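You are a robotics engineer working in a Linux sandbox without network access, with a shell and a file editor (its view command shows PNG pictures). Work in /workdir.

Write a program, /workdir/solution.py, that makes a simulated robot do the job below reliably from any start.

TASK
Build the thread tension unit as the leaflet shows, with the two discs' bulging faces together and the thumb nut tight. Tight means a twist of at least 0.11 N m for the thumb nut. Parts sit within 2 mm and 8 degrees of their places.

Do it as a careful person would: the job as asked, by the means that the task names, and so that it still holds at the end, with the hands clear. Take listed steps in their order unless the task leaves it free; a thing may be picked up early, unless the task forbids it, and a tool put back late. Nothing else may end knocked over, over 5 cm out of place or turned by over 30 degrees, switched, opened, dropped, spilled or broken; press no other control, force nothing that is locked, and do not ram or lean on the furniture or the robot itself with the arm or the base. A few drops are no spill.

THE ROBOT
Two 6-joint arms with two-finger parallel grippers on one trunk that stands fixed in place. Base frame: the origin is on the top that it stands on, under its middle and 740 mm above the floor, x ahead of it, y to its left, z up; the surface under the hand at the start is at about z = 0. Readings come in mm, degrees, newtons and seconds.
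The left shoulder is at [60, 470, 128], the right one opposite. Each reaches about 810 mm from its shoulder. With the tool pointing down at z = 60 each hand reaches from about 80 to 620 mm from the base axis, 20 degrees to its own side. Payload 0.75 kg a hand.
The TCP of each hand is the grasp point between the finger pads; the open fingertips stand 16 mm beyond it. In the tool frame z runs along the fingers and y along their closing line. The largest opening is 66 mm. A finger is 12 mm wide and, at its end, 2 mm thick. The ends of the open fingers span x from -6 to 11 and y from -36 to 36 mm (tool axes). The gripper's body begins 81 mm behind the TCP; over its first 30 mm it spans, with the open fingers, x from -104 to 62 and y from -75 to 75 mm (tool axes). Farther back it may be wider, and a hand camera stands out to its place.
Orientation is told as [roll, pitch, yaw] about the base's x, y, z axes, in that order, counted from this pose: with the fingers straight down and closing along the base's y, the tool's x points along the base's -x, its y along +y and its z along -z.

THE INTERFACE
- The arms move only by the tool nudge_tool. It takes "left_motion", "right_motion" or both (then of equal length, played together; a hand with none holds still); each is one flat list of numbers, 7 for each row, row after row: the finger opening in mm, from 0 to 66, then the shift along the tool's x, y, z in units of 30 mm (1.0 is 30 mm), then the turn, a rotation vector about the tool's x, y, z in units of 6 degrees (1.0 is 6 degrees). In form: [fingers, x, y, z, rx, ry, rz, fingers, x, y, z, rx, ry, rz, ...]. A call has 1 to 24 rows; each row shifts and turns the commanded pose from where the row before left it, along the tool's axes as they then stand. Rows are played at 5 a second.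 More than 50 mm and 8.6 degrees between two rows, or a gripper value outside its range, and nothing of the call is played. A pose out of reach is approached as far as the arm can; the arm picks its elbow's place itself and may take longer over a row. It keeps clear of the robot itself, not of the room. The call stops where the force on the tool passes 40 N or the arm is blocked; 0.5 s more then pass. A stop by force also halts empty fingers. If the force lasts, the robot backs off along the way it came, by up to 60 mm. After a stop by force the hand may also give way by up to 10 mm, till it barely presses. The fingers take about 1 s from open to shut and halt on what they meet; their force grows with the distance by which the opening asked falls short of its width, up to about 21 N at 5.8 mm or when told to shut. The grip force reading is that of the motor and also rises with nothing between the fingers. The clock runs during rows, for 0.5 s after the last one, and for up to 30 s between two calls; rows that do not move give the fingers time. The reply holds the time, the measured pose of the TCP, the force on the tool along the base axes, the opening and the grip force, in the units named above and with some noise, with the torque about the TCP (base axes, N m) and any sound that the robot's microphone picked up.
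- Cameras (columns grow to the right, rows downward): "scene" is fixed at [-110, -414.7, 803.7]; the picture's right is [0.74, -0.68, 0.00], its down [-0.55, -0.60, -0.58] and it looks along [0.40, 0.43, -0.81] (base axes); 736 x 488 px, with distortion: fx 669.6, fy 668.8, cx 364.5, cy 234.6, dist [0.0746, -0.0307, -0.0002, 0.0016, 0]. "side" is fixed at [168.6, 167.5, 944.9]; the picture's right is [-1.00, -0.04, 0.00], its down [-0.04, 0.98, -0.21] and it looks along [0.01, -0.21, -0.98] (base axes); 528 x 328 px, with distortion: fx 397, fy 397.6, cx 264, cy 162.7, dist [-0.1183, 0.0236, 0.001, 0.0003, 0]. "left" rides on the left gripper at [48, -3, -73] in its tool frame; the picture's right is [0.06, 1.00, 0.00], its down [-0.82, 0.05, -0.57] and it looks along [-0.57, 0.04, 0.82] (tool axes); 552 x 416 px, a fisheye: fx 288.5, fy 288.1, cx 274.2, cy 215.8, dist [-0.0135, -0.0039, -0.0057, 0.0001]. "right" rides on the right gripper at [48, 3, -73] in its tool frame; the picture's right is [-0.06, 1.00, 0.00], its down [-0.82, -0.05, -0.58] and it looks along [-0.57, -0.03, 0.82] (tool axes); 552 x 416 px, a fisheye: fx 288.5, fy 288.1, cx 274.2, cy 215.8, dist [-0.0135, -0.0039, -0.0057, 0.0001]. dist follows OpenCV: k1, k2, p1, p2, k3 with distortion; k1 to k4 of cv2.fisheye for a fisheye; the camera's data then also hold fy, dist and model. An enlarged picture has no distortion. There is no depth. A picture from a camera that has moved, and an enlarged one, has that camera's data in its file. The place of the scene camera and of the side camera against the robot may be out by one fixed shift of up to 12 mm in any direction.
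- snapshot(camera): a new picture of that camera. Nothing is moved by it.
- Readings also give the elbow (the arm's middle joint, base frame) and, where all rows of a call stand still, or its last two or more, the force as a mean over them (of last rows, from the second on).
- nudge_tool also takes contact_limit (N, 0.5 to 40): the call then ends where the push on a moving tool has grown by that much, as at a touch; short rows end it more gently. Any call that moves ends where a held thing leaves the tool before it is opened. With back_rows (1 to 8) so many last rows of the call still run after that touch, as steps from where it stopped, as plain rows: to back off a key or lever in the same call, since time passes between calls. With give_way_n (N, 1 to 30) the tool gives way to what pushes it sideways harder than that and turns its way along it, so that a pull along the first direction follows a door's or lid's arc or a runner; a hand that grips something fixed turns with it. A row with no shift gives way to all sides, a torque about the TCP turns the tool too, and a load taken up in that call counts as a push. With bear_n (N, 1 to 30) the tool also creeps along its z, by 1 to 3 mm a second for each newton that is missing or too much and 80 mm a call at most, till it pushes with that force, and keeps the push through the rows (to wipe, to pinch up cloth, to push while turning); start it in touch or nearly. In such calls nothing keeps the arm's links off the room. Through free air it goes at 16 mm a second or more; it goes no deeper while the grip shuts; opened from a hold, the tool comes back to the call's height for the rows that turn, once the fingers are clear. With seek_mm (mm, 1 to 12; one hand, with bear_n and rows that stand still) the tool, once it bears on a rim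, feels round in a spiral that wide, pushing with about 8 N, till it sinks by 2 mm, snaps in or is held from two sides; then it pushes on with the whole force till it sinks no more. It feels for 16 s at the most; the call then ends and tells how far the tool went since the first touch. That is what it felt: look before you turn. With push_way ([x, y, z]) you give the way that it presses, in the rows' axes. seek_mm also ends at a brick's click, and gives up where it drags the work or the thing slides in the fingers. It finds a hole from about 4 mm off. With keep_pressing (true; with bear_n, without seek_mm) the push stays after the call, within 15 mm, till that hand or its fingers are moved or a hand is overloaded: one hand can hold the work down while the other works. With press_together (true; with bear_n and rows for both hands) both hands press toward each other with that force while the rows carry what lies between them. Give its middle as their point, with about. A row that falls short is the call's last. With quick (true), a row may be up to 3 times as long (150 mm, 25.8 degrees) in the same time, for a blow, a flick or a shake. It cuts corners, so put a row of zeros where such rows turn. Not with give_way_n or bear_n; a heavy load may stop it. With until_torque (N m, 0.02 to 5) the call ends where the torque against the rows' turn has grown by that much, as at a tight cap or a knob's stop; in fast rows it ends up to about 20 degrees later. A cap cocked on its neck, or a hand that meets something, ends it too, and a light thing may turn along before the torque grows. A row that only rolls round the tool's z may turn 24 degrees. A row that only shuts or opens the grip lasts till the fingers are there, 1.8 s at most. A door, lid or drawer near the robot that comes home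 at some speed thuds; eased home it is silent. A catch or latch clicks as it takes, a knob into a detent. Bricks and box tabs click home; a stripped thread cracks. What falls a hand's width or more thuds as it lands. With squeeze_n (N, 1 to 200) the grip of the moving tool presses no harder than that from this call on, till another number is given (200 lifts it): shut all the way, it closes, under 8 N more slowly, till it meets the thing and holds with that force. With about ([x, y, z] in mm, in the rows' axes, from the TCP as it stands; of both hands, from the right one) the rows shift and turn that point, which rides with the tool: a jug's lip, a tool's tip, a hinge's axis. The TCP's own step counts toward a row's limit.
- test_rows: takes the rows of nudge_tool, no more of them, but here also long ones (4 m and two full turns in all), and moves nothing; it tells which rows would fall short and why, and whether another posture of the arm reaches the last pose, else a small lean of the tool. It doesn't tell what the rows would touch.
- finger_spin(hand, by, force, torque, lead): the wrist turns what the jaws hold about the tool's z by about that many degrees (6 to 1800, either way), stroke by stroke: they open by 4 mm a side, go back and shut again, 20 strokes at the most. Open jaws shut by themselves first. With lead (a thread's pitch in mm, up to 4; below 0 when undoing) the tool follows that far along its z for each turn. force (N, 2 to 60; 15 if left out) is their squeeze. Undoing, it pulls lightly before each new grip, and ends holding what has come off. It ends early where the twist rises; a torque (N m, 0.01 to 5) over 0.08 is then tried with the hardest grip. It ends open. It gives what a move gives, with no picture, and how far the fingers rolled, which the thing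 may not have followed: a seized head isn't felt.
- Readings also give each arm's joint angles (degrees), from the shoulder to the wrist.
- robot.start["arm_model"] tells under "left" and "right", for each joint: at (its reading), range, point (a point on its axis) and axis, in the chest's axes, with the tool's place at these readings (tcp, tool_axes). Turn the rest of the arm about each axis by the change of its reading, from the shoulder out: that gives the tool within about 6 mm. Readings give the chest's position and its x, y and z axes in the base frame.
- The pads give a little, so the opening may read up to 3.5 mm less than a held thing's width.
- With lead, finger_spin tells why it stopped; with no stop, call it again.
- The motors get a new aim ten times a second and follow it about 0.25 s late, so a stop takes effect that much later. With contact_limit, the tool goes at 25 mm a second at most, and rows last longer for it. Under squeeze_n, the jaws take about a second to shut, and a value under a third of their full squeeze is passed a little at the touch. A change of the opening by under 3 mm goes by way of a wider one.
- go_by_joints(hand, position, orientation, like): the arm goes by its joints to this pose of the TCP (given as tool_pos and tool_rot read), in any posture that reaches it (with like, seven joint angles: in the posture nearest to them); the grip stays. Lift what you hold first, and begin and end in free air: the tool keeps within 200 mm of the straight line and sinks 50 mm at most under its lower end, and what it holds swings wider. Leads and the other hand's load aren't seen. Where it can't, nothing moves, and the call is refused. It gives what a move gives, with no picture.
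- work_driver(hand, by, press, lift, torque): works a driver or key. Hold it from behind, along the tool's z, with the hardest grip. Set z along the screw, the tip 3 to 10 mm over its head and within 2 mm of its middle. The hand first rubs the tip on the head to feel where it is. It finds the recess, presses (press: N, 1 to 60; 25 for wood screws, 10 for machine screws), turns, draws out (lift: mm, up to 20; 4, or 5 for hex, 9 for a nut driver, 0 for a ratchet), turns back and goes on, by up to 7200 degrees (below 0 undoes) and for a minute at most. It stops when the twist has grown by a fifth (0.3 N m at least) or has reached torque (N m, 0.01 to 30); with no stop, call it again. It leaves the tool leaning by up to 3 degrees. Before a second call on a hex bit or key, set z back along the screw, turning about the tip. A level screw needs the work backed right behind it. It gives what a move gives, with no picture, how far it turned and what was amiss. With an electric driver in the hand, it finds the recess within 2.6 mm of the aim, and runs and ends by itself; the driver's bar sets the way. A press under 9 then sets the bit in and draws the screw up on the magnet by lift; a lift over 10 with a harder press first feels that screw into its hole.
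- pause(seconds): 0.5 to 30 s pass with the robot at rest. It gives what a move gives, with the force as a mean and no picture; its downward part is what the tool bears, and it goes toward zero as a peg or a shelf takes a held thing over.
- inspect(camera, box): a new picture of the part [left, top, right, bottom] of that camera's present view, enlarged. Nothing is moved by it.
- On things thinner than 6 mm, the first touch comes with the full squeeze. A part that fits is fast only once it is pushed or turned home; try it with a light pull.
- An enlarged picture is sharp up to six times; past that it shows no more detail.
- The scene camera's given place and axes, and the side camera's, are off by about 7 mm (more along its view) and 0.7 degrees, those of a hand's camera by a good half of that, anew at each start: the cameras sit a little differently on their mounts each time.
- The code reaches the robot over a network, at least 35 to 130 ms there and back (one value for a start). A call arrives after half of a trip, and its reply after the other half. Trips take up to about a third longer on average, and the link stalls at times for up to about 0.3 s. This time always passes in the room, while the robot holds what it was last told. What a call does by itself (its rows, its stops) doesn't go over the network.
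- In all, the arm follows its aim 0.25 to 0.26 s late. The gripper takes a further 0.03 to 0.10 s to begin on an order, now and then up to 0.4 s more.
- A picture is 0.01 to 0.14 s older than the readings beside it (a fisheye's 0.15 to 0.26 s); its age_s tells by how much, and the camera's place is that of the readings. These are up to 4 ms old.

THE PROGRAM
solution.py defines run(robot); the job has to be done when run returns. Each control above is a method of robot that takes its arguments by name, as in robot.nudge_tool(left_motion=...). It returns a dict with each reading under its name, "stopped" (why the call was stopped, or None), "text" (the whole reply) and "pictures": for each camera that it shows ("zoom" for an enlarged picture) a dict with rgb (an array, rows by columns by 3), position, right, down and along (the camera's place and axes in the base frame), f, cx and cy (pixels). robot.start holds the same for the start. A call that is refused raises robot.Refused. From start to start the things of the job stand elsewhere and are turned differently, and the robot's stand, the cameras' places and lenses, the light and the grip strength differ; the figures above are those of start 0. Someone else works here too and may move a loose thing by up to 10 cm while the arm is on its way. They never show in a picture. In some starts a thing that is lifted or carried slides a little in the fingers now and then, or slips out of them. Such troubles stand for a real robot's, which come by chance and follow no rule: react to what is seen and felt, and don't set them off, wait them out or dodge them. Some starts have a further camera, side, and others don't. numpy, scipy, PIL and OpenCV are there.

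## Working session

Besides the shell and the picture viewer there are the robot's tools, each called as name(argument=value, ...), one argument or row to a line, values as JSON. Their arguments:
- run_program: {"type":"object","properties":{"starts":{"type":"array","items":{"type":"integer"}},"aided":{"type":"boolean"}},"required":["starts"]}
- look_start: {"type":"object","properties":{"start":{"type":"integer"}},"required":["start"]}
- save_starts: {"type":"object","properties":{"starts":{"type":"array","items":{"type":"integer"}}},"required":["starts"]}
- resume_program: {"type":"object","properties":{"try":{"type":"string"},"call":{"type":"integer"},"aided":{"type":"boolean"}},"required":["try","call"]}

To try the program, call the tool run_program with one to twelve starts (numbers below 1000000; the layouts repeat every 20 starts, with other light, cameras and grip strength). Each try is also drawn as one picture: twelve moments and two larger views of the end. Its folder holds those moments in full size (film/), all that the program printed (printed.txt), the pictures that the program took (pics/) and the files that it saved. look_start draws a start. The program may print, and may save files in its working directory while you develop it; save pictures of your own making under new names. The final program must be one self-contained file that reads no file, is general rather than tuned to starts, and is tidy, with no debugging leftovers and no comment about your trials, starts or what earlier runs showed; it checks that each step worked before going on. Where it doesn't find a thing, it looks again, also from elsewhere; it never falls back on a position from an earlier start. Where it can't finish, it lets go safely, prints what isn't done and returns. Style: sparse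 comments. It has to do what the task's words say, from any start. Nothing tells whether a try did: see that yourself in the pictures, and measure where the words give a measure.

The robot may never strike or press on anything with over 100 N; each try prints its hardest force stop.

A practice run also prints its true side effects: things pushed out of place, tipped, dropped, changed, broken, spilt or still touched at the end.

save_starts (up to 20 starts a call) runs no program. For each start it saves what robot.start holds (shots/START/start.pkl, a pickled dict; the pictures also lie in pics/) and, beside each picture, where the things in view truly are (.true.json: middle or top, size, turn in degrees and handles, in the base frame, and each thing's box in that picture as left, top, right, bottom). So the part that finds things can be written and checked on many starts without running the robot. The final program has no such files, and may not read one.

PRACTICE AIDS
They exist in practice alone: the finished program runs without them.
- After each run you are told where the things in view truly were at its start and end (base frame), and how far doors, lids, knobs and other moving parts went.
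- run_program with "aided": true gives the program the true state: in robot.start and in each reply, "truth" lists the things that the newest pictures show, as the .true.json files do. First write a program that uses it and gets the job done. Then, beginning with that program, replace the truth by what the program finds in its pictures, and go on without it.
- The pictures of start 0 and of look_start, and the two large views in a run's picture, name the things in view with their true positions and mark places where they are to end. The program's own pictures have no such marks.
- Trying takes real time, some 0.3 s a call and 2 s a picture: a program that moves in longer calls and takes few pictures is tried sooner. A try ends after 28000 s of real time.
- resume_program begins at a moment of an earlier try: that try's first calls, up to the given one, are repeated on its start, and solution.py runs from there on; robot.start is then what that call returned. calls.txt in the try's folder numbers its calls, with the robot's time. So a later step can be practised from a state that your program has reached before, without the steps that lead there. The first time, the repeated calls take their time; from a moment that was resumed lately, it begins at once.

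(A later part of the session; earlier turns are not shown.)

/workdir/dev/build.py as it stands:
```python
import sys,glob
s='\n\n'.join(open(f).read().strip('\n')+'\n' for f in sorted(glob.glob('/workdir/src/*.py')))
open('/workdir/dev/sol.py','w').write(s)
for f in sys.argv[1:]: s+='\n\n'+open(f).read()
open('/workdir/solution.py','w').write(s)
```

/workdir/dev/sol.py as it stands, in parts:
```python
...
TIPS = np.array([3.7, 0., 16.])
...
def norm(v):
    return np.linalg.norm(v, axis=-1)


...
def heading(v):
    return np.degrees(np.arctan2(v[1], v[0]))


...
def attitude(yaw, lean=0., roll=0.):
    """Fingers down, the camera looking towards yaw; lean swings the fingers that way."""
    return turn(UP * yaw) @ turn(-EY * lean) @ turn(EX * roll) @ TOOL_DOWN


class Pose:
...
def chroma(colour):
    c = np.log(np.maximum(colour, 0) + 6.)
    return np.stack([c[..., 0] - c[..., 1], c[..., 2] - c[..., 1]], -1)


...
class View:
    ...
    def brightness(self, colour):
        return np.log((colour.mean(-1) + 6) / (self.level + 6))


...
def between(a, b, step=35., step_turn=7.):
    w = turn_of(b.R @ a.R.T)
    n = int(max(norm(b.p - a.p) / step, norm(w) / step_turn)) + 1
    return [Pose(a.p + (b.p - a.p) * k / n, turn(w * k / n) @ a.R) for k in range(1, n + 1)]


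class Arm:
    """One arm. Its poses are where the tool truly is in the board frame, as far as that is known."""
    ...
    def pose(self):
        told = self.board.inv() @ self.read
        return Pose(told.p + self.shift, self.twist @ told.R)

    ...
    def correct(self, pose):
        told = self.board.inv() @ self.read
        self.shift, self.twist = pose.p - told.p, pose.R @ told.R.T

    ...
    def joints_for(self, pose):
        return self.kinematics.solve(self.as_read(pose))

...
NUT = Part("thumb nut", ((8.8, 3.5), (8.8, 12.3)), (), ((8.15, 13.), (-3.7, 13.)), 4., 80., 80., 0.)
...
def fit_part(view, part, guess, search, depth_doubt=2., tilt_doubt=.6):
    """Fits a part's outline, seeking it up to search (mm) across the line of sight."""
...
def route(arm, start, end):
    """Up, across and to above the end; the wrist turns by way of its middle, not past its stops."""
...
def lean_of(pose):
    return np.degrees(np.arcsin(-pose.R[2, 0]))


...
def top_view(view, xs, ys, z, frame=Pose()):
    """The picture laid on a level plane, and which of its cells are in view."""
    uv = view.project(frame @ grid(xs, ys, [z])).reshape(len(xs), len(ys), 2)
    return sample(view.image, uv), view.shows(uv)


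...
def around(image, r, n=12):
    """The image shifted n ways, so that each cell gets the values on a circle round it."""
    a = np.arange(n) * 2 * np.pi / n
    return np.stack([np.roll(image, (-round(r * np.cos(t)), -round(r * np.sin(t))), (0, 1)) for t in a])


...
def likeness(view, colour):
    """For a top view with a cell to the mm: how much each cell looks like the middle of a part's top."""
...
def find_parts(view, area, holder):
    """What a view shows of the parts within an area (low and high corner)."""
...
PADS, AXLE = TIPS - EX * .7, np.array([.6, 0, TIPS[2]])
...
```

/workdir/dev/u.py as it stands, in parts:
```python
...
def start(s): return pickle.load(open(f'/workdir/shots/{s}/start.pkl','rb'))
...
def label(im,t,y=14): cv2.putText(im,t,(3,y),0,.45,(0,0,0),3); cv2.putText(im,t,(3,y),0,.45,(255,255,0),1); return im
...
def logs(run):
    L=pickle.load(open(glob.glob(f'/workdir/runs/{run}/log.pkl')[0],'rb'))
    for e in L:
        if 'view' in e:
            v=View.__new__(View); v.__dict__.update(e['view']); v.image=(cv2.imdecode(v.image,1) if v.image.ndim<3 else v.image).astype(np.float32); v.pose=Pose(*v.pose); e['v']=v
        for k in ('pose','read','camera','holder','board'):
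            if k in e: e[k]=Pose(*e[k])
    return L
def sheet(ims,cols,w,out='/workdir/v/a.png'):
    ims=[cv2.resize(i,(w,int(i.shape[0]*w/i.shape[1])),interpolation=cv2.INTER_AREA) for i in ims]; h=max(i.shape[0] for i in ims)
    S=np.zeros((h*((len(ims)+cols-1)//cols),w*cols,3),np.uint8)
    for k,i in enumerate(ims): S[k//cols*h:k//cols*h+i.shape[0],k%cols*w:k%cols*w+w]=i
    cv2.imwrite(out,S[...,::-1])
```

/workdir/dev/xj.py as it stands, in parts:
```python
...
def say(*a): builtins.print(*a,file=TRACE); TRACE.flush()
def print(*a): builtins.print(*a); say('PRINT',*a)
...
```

View /workdir/v/a.png

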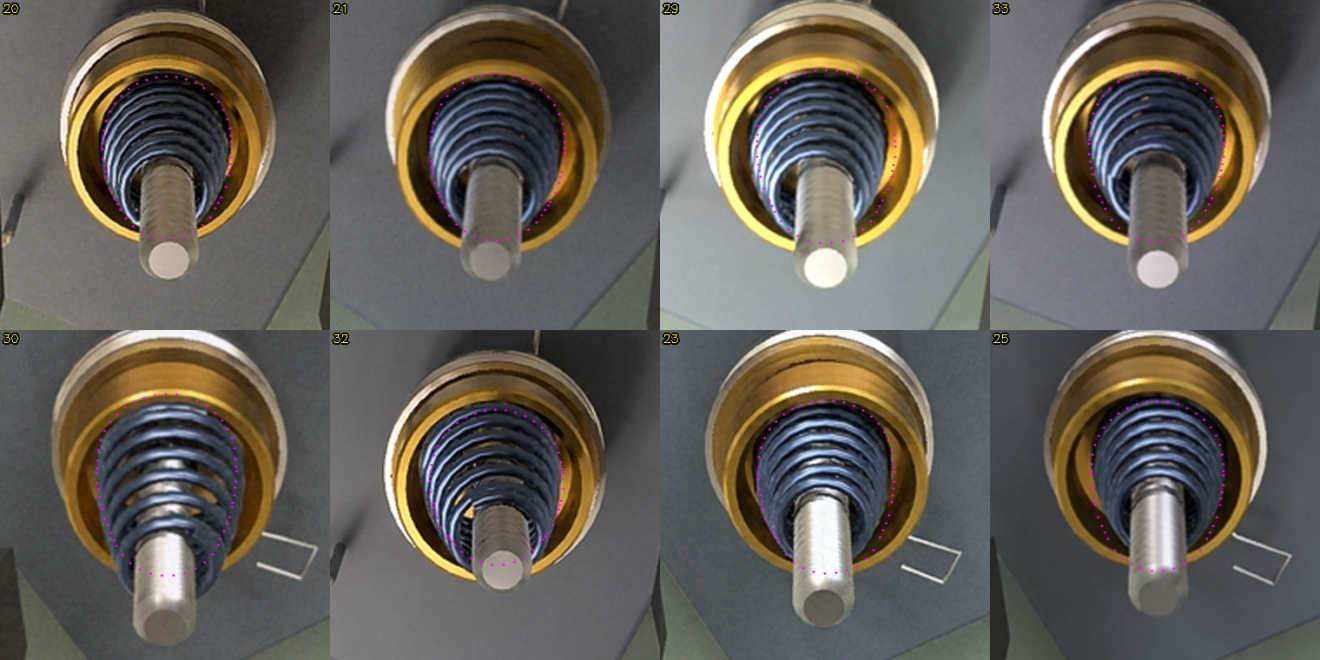

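```bash
cd /workdir && for s in 30 32; do echo "## $s"; sed -n '/== spring t/,/is_seated/p' runs/022_start$s/trace.txt | head -32 | grep -v -e '  > ' -e 'holder True' | sed 's/holder \[.*off/off/' | cut -c1-150; done; echo "## 34"; sed -n '/== dial/,/PRINT/p' runs/022_start34/trace.txt | head -14 | cut -c1-150; echo "## 31"; sed -n '/== spring cup/,/is_seated/p' runs/022_start31/trace.txt | head -40| grep -e held -e plan -e 'holder T' | sed 's/holder \[.*off/off/' | cut -c1-150;  echo "## 27"; sed -n '/== spring t/,$p' runs/022_start27/trace.txt | head -40 | grep -v '  > ' | sed 's/holder \[.*off/off/'| cut -c1-150
```

```text
## 30
== spring t 117.6 call 87 at [-84.65 -72.62  11.  ]
   plan right roll -7 lean 10 True room 36
    land [0.39 0.95 1.23]
    sight 0.33 n82 shift [-3.19 -3.3  -3.22] [-1.48 -1.62  1.02] sd [0.31 1.45 1.08 0.14 0.27 0.22]
    fit#42 recognise 0.80 at [-83.47 -67.73   9.  ] d [ 1.48  2.43 -2.  ] tilt 0.1
    land [ 1.14 -0.09  1.91]
    land [ 1.53 -0.7   0.11]
    land [-1.38 -1.67 -1.79]
    land [ 1.44  0.21 -0.09]
    slide miss [-2.11 -1.18 -2.7 ] op 15.1
    land [-1.63  0.93  1.28]
    sight 0.58 n131 shift [-3.34 -3.24 -2.89] [-1.79 -1.67  0.42] sd [0.3  0.4  0.37 0.11 0.12 0.13]
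    fit#44 align 0.63 at [  0.11   1.55 102.84] d [ 1.97  0.73 -2.79] tilt 0.5
    fit#44 align 0.80 at [  1.96   5.5  100.26] d [-0.01 -0.01 -0.03] tilt 6.0
    held [-3.09 -0.03  9.22] axis [-0.07 -0.01] true ([320.0, 22.0, 112.0], -60.0, 2) off [ 1.48  4.63 11.45]
    land [-1.34  0.89 -1.4 ]
    land [-0.64  0.58 -2.6 ]
    land [-1.55 -0.21 -0.7 ]
    land [ 0.75 -0.53  4.  ]
    land [-0.34  1.08  1.7 ]
    land [1.15 0.46 2.2 ]
    land [-0.34  1.18 -0.  ]
    land [-1.34  0.99  2.2 ]
    land [-0.05  0.17 -1.1 ]
    fit#45 align 0.84 at [ 0.29  0.85 90.51] d [ 0.39  0.66 -1.18] tilt 0.1
    held [-3.34 -0.05  9.66] axis [-0.07 -0.01] true ([319.0, 18.0, 104.0], -60.0, 8) off [0.05 0.42 1.27]
## 32
== spring t 119.4 call 89 at [-160.54   72.82    0.  ]
   plan left roll 76 lean -0 True room 21
    land [0.96 0.5  0.65]
    sight 0.32 n86 shift [-6.55 -8.45 -1.66] [-1.36 -2.48 -0.72] sd [0.78 1.35 1.18 0.3  0.2  0.25]
    fit#42 recognise 0.84 at [-157.47   77.55   -4.46] d [ 2.04 -0.43 -4.46] tilt 0.1
    land [ 1.77 -0.45 -0.96]
    land [ 0.28 -0.05 -1.86]
    land [ 1.08  0.45 -0.36]
    slide miss [0.  1.3 0.7] op 15.1
    land [-3.16 -1.16  2.4 ]
    sight 0.53 n123 shift [-5.79 -8.32  0.77] [-1.09 -3.07 -0.55] sd [0.35 0.4  0.36 0.11 0.13 0.14]
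    fit#44 align 0.75 at [ -0.89  -2.46 105.28] d [ 1.47 -1.37 -3.53] tilt 0.3
    held [-0.29  0.12  5.5 ] axis [ 0. -0.] true ([218.0, 68.0, 117.0], -122.0, 1) off [-1.47 -1.33 17.55]
    land [ 0.59 -0.47 -0.08]
    land [ 0.39 -0.47 -0.68]
    fit#45 align 0.63 at [ 1.58 -2.02 88.04] d [ 1.17 -1.62 -4.09] tilt 0.5
    fit#45 align 0.77 at [ 2.45 -4.17 89.27] d [-0.08  0.23  0.58] tilt 9.0
    held [-4.19  0.6   7.72] axis [ 0.16 -0.03] true ([220.0, 69.0, 102.0], -122.0, 1) off [ 2.27 -3.85 -0.09]
    land [-0.36  0.07  0.69]
    fit#46 align 0.74 at [-0.4   0.05 93.18] d [ 0.03 -0.01 -0.32] tilt 0.2
    held [-4.16  0.62  7.84] axis [ 0.16 -0.03] true ([219.0, 72.0, 104.0], -122.0, 9) off [-0.43  0.12  3.38]
    land [ 1.26  0.08 -1.1 ]
    land [ 0.26  0.78 -0.4 ]
    fit#47 align 0.74 at [ 0.29  0.73 92.09] d [ 0.04 -0.1  -0.32] tilt 0.2
## 34
== dial t 179.3 call 131 at [-118.22   74.82   11.  ]
   plan left roll 6 lean -0 True room 24
  > hover call 131 t 179
    land [1.88 0.41 1.85]
    sight 0.40 n81 shift [-1.2   9.64  2.52] [-1.49 -0.61 -0.36] sd [0.22 1.24 1.15 0.15 0.26 0.1 ]
  > recognise call 135 t 189
    fit#58 recognise 0.70 at [-120.25   75.29   11.91] d [-1.42  0.29  0.91] tilt 0.1
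  > grasp call 135 t 189
    land [ 1.13  1.93 -0.78]
    land [-1.7  -0.84  0.82]
    land [-0.6  -1.05 -1.78]
    land [ 0.11 -0.35  0.42]
PRINT Once more, as the dial is not in the fingers.
== dial t 204.3 call 142 at [0. 0. 0.]
## 31
   plan right roll 2 lean 18 True room 32
    held [-0.68 -0.    3.02] axis [-0.3 -0. ] true ([322.0, 70.0, 107.0], -87.0, 1) off [ 1.95  0.09 13.27]
    holder True [1.14 1.71] 0.0 z -2.93 [-1.51 -1.43  0.56]
    held [-0.65 -0.02  2.97] axis [-0.3  0. ] true ([320.0, 71.0, 95.0], -86.0, 0) off [ 0.13 -0.06  2.08]
    holder True [1.77 2.3 ] -0.1 z -2.97 [-1.5  -1.45  0.56]
    held [-0.66 -0.02  2.99] axis [-0.3  0. ] true ([320.0, 71.0, 94.0], -86.0, 1) off [-0.22 -0.15  1.  ]
    holder True [1.65 2.12] 0.0 z -2.78 [-1.5  -1.46  0.56]
    held [ 0.05 -0.06  2.31] axis [-0.43  0.  ] true ([321.0, 71.0, 93.0], -86.0, 8) off [-0.14 -0.29  0.13]
    held [ 0.06 -0.07  2.29] axis [-0.43  0.  ] true ([320.0, 70.0, 81.0], -86.0, 10) off [ -0.62  -1.78 -11.5 ]
## 27
== spring t 121.2 call 92 at [-157.63  155.05    0.  ]
   plan left roll 64 lean -0 True room 21
    land [ 0.98 -1.06 -0.81]
    sight 0.16 n35 shift [11.44  9.01 -0.38] [ 0.67 -1.67 -3.32] sd [0.99 1.9  1.54 0.33 0.25 0.28]
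    fit#45 recognise 0.71 at [-148.45  161.76    5.51] d [-2.03 -0.14 -5.51] tilt 101.9
    land [2.57 0.25 0.86]
    sight 1.00 n51 shift [ 5.82  9.01 -3.45] [ 1.03 -1.34 -4.03] sd [3.08 6.   5.28 1.32 1.47 0.73]
    fit#47 stand_up 0.56 at [-150.56  168.61   10.45] d [-0.95  7.24  2.7 ] tilt 102.5
    land [ 0.73 -0.83  0.2 ]
    slide miss [0.2 1.7 1.1] op 13.7
    STOP nudge_tool stopped in row 4 (left hand): the held thing left the tool; the commanded pose is now the measured one
PRINT Once more, as the left arm was stopped.
    slide miss [-2.5   5.3  -2.89] op 30.0
== spring t 148.4 call 105 at [0. 0. 0.]
   found [ 0.63 -0.55] {'thumb nut': ([-174.0, -71.0, 0.0], 0.98), 'dial': ([111.0, -94.0, 11.0], 0.97), 'stop washer': ([51.0, -205.0, 19.0], 0.89), 
   plan left roll 69 lean -0 True room 25
    land [-2.74  0.89 -1.95]
    sight 0.18 n44 shift [10.95  9.01 -0.25] [ 0.83 -1.42 -3.13] sd [2.76 6.   4.67 0.36 0.65 0.38]
    fit#64 recognise 0.67 at [-154.88  104.99    7.61] d [ 0.42  1.17 -3.41] tilt 101.6
    land [ 1.29 -0.21 -0.3 ]
    sight 1.00 n48 shift [ 3.45  9.01 -4.41] [ 1.26 -0.96 -3.95] sd [3.14 6.   5.26 1.31 1.47 0.74]
    fit#66 stand_up 0.77 at [-153.25  110.19    3.15] d [ 2.05  5.27 -5.36] tilt 99.2
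    land [ 0.31 -0.39  0.38]
    slide miss [-0.5  1.2  1.3] op 14.4
    land [ 2.44 -8.84 42.92]
    sight 0.63 n178 shift [2.91 9.04 5.84] [ 1.36 -2.36 -4.02] sd [0.36 3.34 1.09 0.11 0.25 0.09]
```

```bash
cd /workdir && python3 - <<'EOF'
import sys; sys.path.insert(0,'/workdir/dev')
from u import *
ims=[]
L=logs('022_start34')
ks=[k for k,e in enumerate(L) if e['part']=='dial' and e['kind']=='near' and e['step']=='hover'][:3]
for k in ks:
    e=L[k]; print(k,e['op'],[(t['centre'],t['tilt']) for t in e['truth'] if 'dial' in t['name']],e['board']@(e['pose']@TIPS)); ims.append(label(e['v'].image.astype(np.uint8).copy(),'34 #%d'%k))
L=logs('022_start28')
ks=[k for k,e in enumerate(L) if e['part']=='thumb nut' and e['kind']=='near' and e['step']=='hover'][:1]
for k in ks:
    e=L[k]; v=e['v']; T=[(t['centre'],t['tilt']) for t in e['truth'] if 'nut' in t['name']]; print(k,e['op'],T,e['board']@(e['pose']@TIPS)); ims.append(label(v.image.astype(np.uint8).copy(),'28 #%d'%k))
    c=(e['pose']@PADS)[:2]; print([(s.part.name,s.score,s.place) for s in find_parts(v,(c-22,c+22),e['holder'])])
    f=fit_part(v,NUT,Pose([*c,11]),8); print(f.share,f.pose.p)
    xs,ys=(np.arange(a-47,a+47,.5) for a in c); col,seen=top_view(v,xs,ys,20.); col=cv2.resize(col,None,fx=.5,fy=.5,interpolation=cv2.INTER_AREA); sc=likeness(v,col)[NUT]; i,j=np.unravel_index(sc.argmax(),sc.shape); print(sc.max(),i,j)
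    light=v.brightness(col); tint=chroma(col)-v.mat; print(v.level,v.mat,around(light,6)[:,47,47],light[47,47],tint[53,47],tint[41,47])
L=logs('022_start27')
for k in (47,66): ims.append(label(L[k]['v'].image.astype(np.uint8).copy(),'27 #%d'%k))
sheet(ims,3,400)
EOF
grep -A3 '== thumb nut' runs/022_start28/trace.txt | head -5 | cut -c1-150; sed -n '/== spring t/,$p' runs/022_start27/trace.txt | sed -n '41,62p' | grep -v '  > ' | sed 's/holder \[.*off/off/'| cut -c1-150
```

```text
58 53.2 [([200.0, 144.0, 18.0], 0)] [202.56 159.55  39.29]
72 54.0 [([201.0, 144.0, 27.0], 90)] [198.1  149.79  37.22]
135 54.0 [([201.0, 144.0, 27.0], 90)] [201.84 168.73  35.68]
62 40.0 [([146.0, 150.0, 18.0], 0)] [147.57 144.82  37.14]
[]
0.6567164179104478 [-123.55  131.51   11.73]
0.006307668 48 49
101.2902 [-0.1  -0.12] [ 0.01 -0.04 -0.02  0.3   0.08  0.38  0.87  0.84  0.72  0.43  0.13  0.01] -0.45483586 [0.15 0.04] [0.1 0.1]
== thumb nut t 226.8 call 150 at [-122.8   128.95   11.  ]
   plan left roll -0 lean -0 True room 37
  > hover call 150 t 227
    land [ 2.45 -0.78  0.2 ]
--
    fit#68 set_down 0.48 at [-76.32 188.89  78.13] d [ 1.9  -2.16 -2.39] tilt 11.3
    fit#68 set_down 0.71 at [-73.11 186.6   76.6 ] d [-0.61 -0.38 -0.1 ] tilt 13.1
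    held [ 5.31 -0.35  4.61] axis [-0.89  0.04] true ([245.0, 253.0, 85.0], -69.0, 14) off [-76.44 189.44 -12.53]
    slide miss [24.31 19.01 56.8 ] op 14.1
    slide miss [ 4.3  6.7 49.4] op 30.3
   plan left roll 7 lean -0 True room 70
    land [12.05  0.9  55.54]
    sight 0.25 n63 shift [3.1  9.18 6.2 ] [ 1.23 -2.53 -3.74] sd [1.83 1.04 1.47 0.27 0.33 0.27]
PRINT Once more, as the spring is not where it was seen.
    slide miss [ 4.4   1.3  62.33] op 38.1
== spring t 209.6 call 147 at [0. 0. 0.]
   found [ 0.67 -0.57] {'thumb nut': ([-174.0, -71.0, 0.0], 0.98), 'dial': ([111.0, -94.0, 11.0], 0.98), 'stop washer': ([51.0, -205.0, 19.0], 0.89), 
   plan left roll 5 lean -0 True room 77
    land [14.34  3.15 61.  ]
    sight 0.36 n87 shift [11.16 11.59  1.46] [ 1.31 -2.41 -3.5 ] sd [1.93 1.27 2.78 0.34 0.8  0.21]
    fit#88 recognise 0.83 at [-63.13 246.61  11.63] d [-0.16  0.27  0.63] tilt 0.2
```

View /workdir/v/a.png

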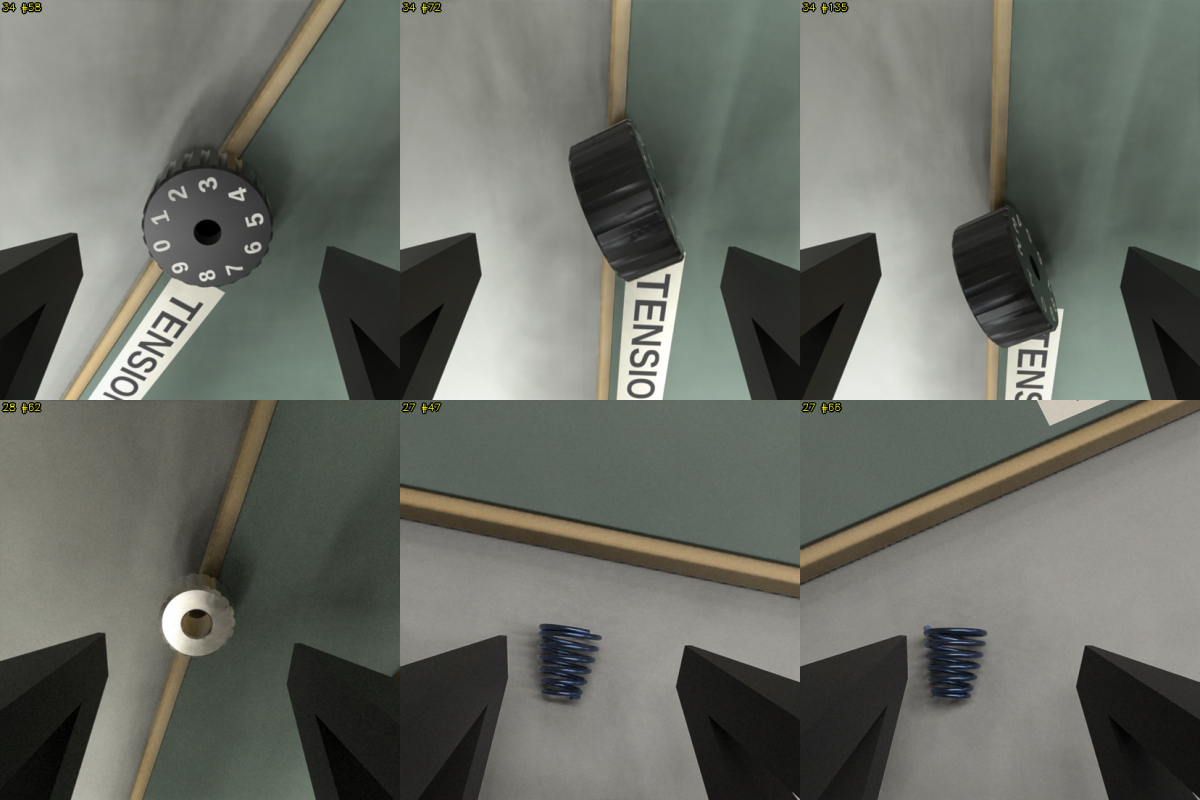

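```bash
cd /workdir && grep -n -A1 '> set_down' runs/022_start27/trace.txt | head; cat > dev/xt.py <<'EOF'
def run(robot):
    say(robot.start['text'][:900]); say(robot.start['stopped']); say(list(robot.start))
EOF
python3 dev/build.py dev/xj.py dev/xt.py; sed -n '128,138p' runs/022_start27/calls.txt; python3 - <<'EOF'
import sys; sys.path.insert(0,'/workdir/dev')
from u import *
L=logs('022_start27'); e=L[68]; print(e['call'],e['read'].p,lean_of(e['read']),heading(-e['read'].R[:,0]))
EOF
```

```text
133:  > set_down call 102 t 142
134-    STOP nudge_tool stopped in row 4 (left hand): the held thing left the tool; the commanded pose is now the measured one
--
155:  > set_down call 133 t 183
156-    land [ 2.44 -8.84 42.92]
128 177.0 s nudge_tool
129 177.1 s snapshot
130 177.3 s inspect
131 179.3 s nudge_tool
132 181.1 s nudge_tool
133 183.3 s nudge_tool
134 190.1 s nudge_tool
135 192.7 s nudge_tool
136 192.8 s snapshot
137 193.1 s inspect
138 194.4 s nudge_tool
137 [244.4 271.1  91.8] 49.00000000000001 -38.0
```

resume_program(
  try="022_start27",
  call=134,
)

```text
start 27: the program ran to its end; ended at 190 s after 0 calls; force stops 0; side effects: tension spring is still touched; picture: runs/023_start27/film.png
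truly, at the start (base frame, mm): tension disc middle [270.0, -125.0, 21.0], turned -90.0 degrees; tension disc middle [260.0, 195.0, 21.0], turned -90.0 degrees; spring cup middle [325.0, -50.0, 21.0], turned -90.0 degrees; beehive spring middle [162.0, 229.0, 7.0], turned 100.0 degrees; stop washer middle [370.0, -135.0, 20.0], turned -90.0 degrees; numbered dial middle [430.0, -24.0, 18.0], turned -92.0 degrees; thumb nut middle [145.0, 0.0, 7.0], turned 63.0 degrees; tension stud holder middle [320.0, 70.0, 51.0], turned -90.0 degrees; tension unit job board middle [345.0, 70.0, 13.0], turned -90.0 degrees; tension unit leaflet middle [619.0, 60.0, 133.0], turned -89.0 degrees
truly, at the end (base frame, mm): tension disc middle [321.0, 70.0, 48.0], turned -85.0 degrees; tension disc middle [320.0, 70.0, 51.0], turned -100.0 degrees; spring cup middle [320.0, 70.0, 57.0], turned -75.0 degrees; beehive spring middle [226.0, 250.0, 137.0], turned -97.0 degrees; stop washer middle [370.0, -135.0, 20.0], turned -90.0 degrees; numbered dial middle [430.0, -24.0, 18.0], turned -92.0 degrees; thumb nut middle [145.0, 0.0, 7.0], turned 63.0 degrees; tension stud holder middle [320.0, 70.0, 51.0], turned -90.0 degrees; tension unit job board middle [345.0, 70.0, 13.0], turned -90.0 degrees; white mailer left inner wall middle [183.0, -666.0, 2.0], turned to 0.0 degrees (shut 90.0, open 0.0); white mailer left wall top middle [183.0, -695.0, 2.0], turned to 0.0 degrees (shut 90.0, open 0.0); white mailer left back ear middle [262.0, -731.0, 2.0], turned to 0.0 degrees (shut 90.0, open 0.0); white mailer left lid wing middle [343.0, -744.0, 2.0], turned to 0.0 degrees (shut 90.0, open 0.0); white mailer left outer wall middle [183.0, -725.0, 2.0], turned to -0.0 degrees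 (shut 90.0, open 0.0); white mailer left front ear middle [104.0, -732.0, 2.0], turned to -0.0 degrees (shut 90.0, open 0.0); white mailer lid middle [342.0, -835.0, 2.0], turned to -0.0 degrees (shut 90.0, open 0.0)
truly, parts that move: white mailer left inner wall turns from 90 (shut) to 0 (open) degrees: 0 at the start, 0 to 0 on the way, 0 at the end; white mailer left wall top turns from 90 (shut) to 0 (open) degrees: 0 at the start, 0 to 0 on the way, 0 at the end; white mailer left back ear turns from 90 (shut) to 0 (open) degrees: 0 at the start, 0 to 0 on the way, 0 at the end; white mailer left lid wing turns from 90 (shut) to 0 (open) degrees: 0 at the start, 0 to 0 on the way, 0 at the end; white mailer left outer wall turns from 90 (shut) to 0 (open) degrees: -0 at the start, -0 to -0 on the way, -0 at the end; white mailer lid turns from 90 (shut) to 0 (open) degrees: -0 at the start, -0 to -0 on the way, -0 at the end; white mailer back wall turns from 90 (shut) to 0 (open) degrees: -0 at the start, -0 to -0 on the way, -0 at the end; white mailer tuck flap turns from 90 (shut) to 0 (open) degrees: -0 at the start, -0 to -0 on the way, -0 at the end
```

```bash
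cd /workdir && cut -c1-900 runs/023_start27/trace.txt | head -30
```

```text
t: 190.1
left_tool_pos: [222.5, 260.6, 148.4]
left_tool_rot: [6.8, -31.7, -77.3]
left_wrist_force: [3.9, -4.3, 2.5]
left_torque: [0.09, 0.04, -0.04]
left_opening: 14.4
left_grip_force: 33.4
left_joint angles: [44.1, -35.1, 0.0, 142.6, 15.9, 43.0, -40.2]
left_elbow: [-28.8, 556.0, 407.9]
right_tool_pos: [317.0, -480.0, 248.0]
right_tool_rot: [2.6, 1.2, -2.6]
right_wrist_force: [0.3, -0.3, -0.7]
right_torque: [0.01, 0.01, 0.0]
right_opening: 42.5
right_grip_force: 0.0
right_joint angles: [-4.2, -18.4, 0.0, 105.3, 2.6, 94.4, -1.5]
right_elbow: [22.2, -466.9, 432.0]
left joints allow a turn about the tool's z of: [130.0, -210.0]
chest position: [0.1, -0.0, 128.0]
chest axes: [[1.0, 0.0, 0.0], [0.0, 1.0, 0.0], [0.0, 0.0, 1.0]]
None
['stopped', 'text', 't', 'left_tool_pos', 'left_tool_rot', 'left_wrist_force', 'left_torque', 'left_opening', 'left_grip_force', 'left_joint angles', 'left_elbow', 'right_tool_pos', 'right_tool_rot', 'right_wrist_force', 'right_torque', 'right_opening', 'right_grip_force', 'right_joint angles', 'right_elbow', "left joints allow a turn about the tool's z of", 'chest position', 'chest axes', 'pictures', 'arm_model']
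```

```bash
cd /workdir && python3 - <<'EOF'
import sys; sys.path.insert(0,'/workdir/dev')
from u import *
class R: start=start(7); Refused=Exception
A=Arm(R,'left'); print(A.kinematics.limits.T)
L=logs('022_start27'); e=L[66]; A.board=e['board']; A.read=e['read']; A.correct(e['pose'])
a=e['pose']; f=L[68]; b=Pose(f['pose'].p-np.array([2.44,-8.84,42.9]),attitude(heading(-f['pose'].R[:,0]),47))
P=[a]+route(A,a,b)+[b]
for p,q in zip(P,P[1:]):
    print('--')
    for x in between(p,q,60,12):
        try: print(x.p.round(), '%.0f %.0f'%(lean_of(x),heading(-x.R[:,0])),A.joints_for(x).round())
        except Trouble: print(x.p.round(),'out')
EOF
```

```text
[[-175. -104.    2. -175. -105. -175.]
 [ 175.   70.  178.  175.  126.  175.]]
--
[-179.  114.   88.] -38 152 [ 96. -13. 140. -49.  50. -76.]
[-179.  114.  142.] -38 152 [ 96. -19. 134. -42.  58. -87.]
--
[-173.  119.  143.] -33 164 [ 92. -19. 132. -36.  60. -84.]
[-168.  125.  143.] -28 175 [ 88. -18. 129. -30.  62. -82.]
[-162.  131.  143.] -22 -175 [ 83. -18. 128. -24.  64. -79.]
[-156.  136.  143.] -16 -165 [ 78. -18. 126. -18.  65. -77.]
[-150.  142.  143.] -11 -156 [ 73. -17. 125. -12.  67. -75.]
[-144.  148.  144.] -5 -146 [ 68. -17. 124.  -6.  68. -73.]
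[-138.  154.  144.] -0 -137 [ 62. -16. 123.   0.  70. -71.]
[-132.  159.  144.] 5 -127 [ 56. -16. 123.   6.  71. -69.]
--
[-126.  165.  144.] 9 -118 [ 53. -20. 127.   9.  66. -64.]
[-120.  171.  144.] 14 -109 [ 50. -24. 131.  11.  60. -58.]
[-114.  177.  145.] 20 -99 [ 47. -28. 135.  13.  54. -52.]
[-109.  182.  145.] 26 -90 [ 46. -32. 139.  14.  48. -45.]
[-103.  188.  145.] 31 -80 [ 45. -36. 143.  14.  42. -36.]
[-97. 194. 145.] 37 -70 [ 45. -39. 147.  11.  35. -24.]
[-91. 199. 145.] 42 -58 [ 47. -42. 150.   2.  29.  -6.]
[-85. 205. 146.] 47 -45 [ 51. -44. 153. -15.  25.  22.]
--
[-85. 205. 100.] 47 -45 [ 51. -38. 160. -31.  12.  38.]
[-85. 205.  55.] 47 -45 [ 51. -26. 166.  44.  -9. -35.]
```

```bash
cd /workdir
cat > dev/t22.py <<'EOF'
import re,sys,glob,numpy as np
np.set_printoptions(precision=1,suppress=True)
for run in sys.argv[1:]:
  for f in sorted(glob.glob('/workdir/runs/%s_start*/trace.txt'%run)):
    out=[]; last=None; dips=0; lands=0
    for l in open(f):
        if l.startswith('=='): part=l[3:].split(' t ')[0]; dips=0
        if '> align' in l: lands=0; dips=0
        if 'land [' in l: lands+=1
        if l.startswith('   plan'): plan=l.split()[1][0]+l.split()[5]
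        m=re.search(r'true \(\[(.*?)\], (\S+), (\S+)\) holder \[\(\[(.*?)\].*off \[(.*)\]',l)
        if m:
            c=np.array(eval(m[1])); h=np.array(eval(m[4])); last=(c-h)[:2]-np.array(m[5].split(),float)[:2]; tilt=int(m[3])
        if ' dip ' in l:
            dips+=1
            if dips==1: out.append('%s %s %.1f/%d'%(part.split()[-1][:3],plan,np.linalg.norm(last),lands))
            else: out[-1]+='+'
    print(f.split('/')[-2][-7:],' | '.join(out))
EOF
python3 dev/t22.py 022
```

```text
start20 dis r-0 0.5/7 | dis l-0 0.5/3 | cup r-0 1.0/6 | spr l-0 0.3/3
start21 dis r18 1.2/9 | dis l-0 0.2/3 | cup l10 0.6/7 | spr l-0 1.3/4
start23 dis r-0 0.5/8 | dis l-0 0.3/3 | cup r-0 0.7/2 | spr r-0 0.4/7 | was r-0 0.7/6+ | dia r-0 0.6/2+ | nut r-0 0.5/2
start25 dis r-0 0.5/2 | dis l-0 0.2/4 | cup r-0 0.1/3 | spr r10 1.4/9 | was r-0 0.7/6+ | dia l-0 0.8/5 | nut l-0 0.4/7
start27 dis r26 0.1/6 | dis l-0 0.7/5 | cup l10 1.1/2
start28 dis r-0 0.5/5 | dis l-0 0.5/4 | cup r-0 0.6/2 | spr l10 1.9/5 | was r-0 0.4/4 | dia l-0 0.3/7
start29 dis r10 0.4/5 | dis l-0 0.8/3 | cup l-0 0.4/4 | spr l-0 0.5/5
start30 dis r10 0.5/4 | dis l-0 0.9/5 | cup r10 0.3/2 | spr r10 2.6/10
start31 dis r18 0.2/5 | dis l-0 0.7/6 | cup r18 1.2/6+
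start32 dis r10 0.2/3 | dis l-0 0.5/5 | cup l-0 0.7/3 | spr l-0 2.2/9
start33 dis r10 0.7/3 | dis l-0 0.8/2 | cup l-0 0.9/2 | spr l-0 1.0/4
start34 dis r26 0.8/7 | dis l-0 0.4/3 | cup l10 0.8/4 | spr l-0 0.7/3 | was r18 1.0/2
```

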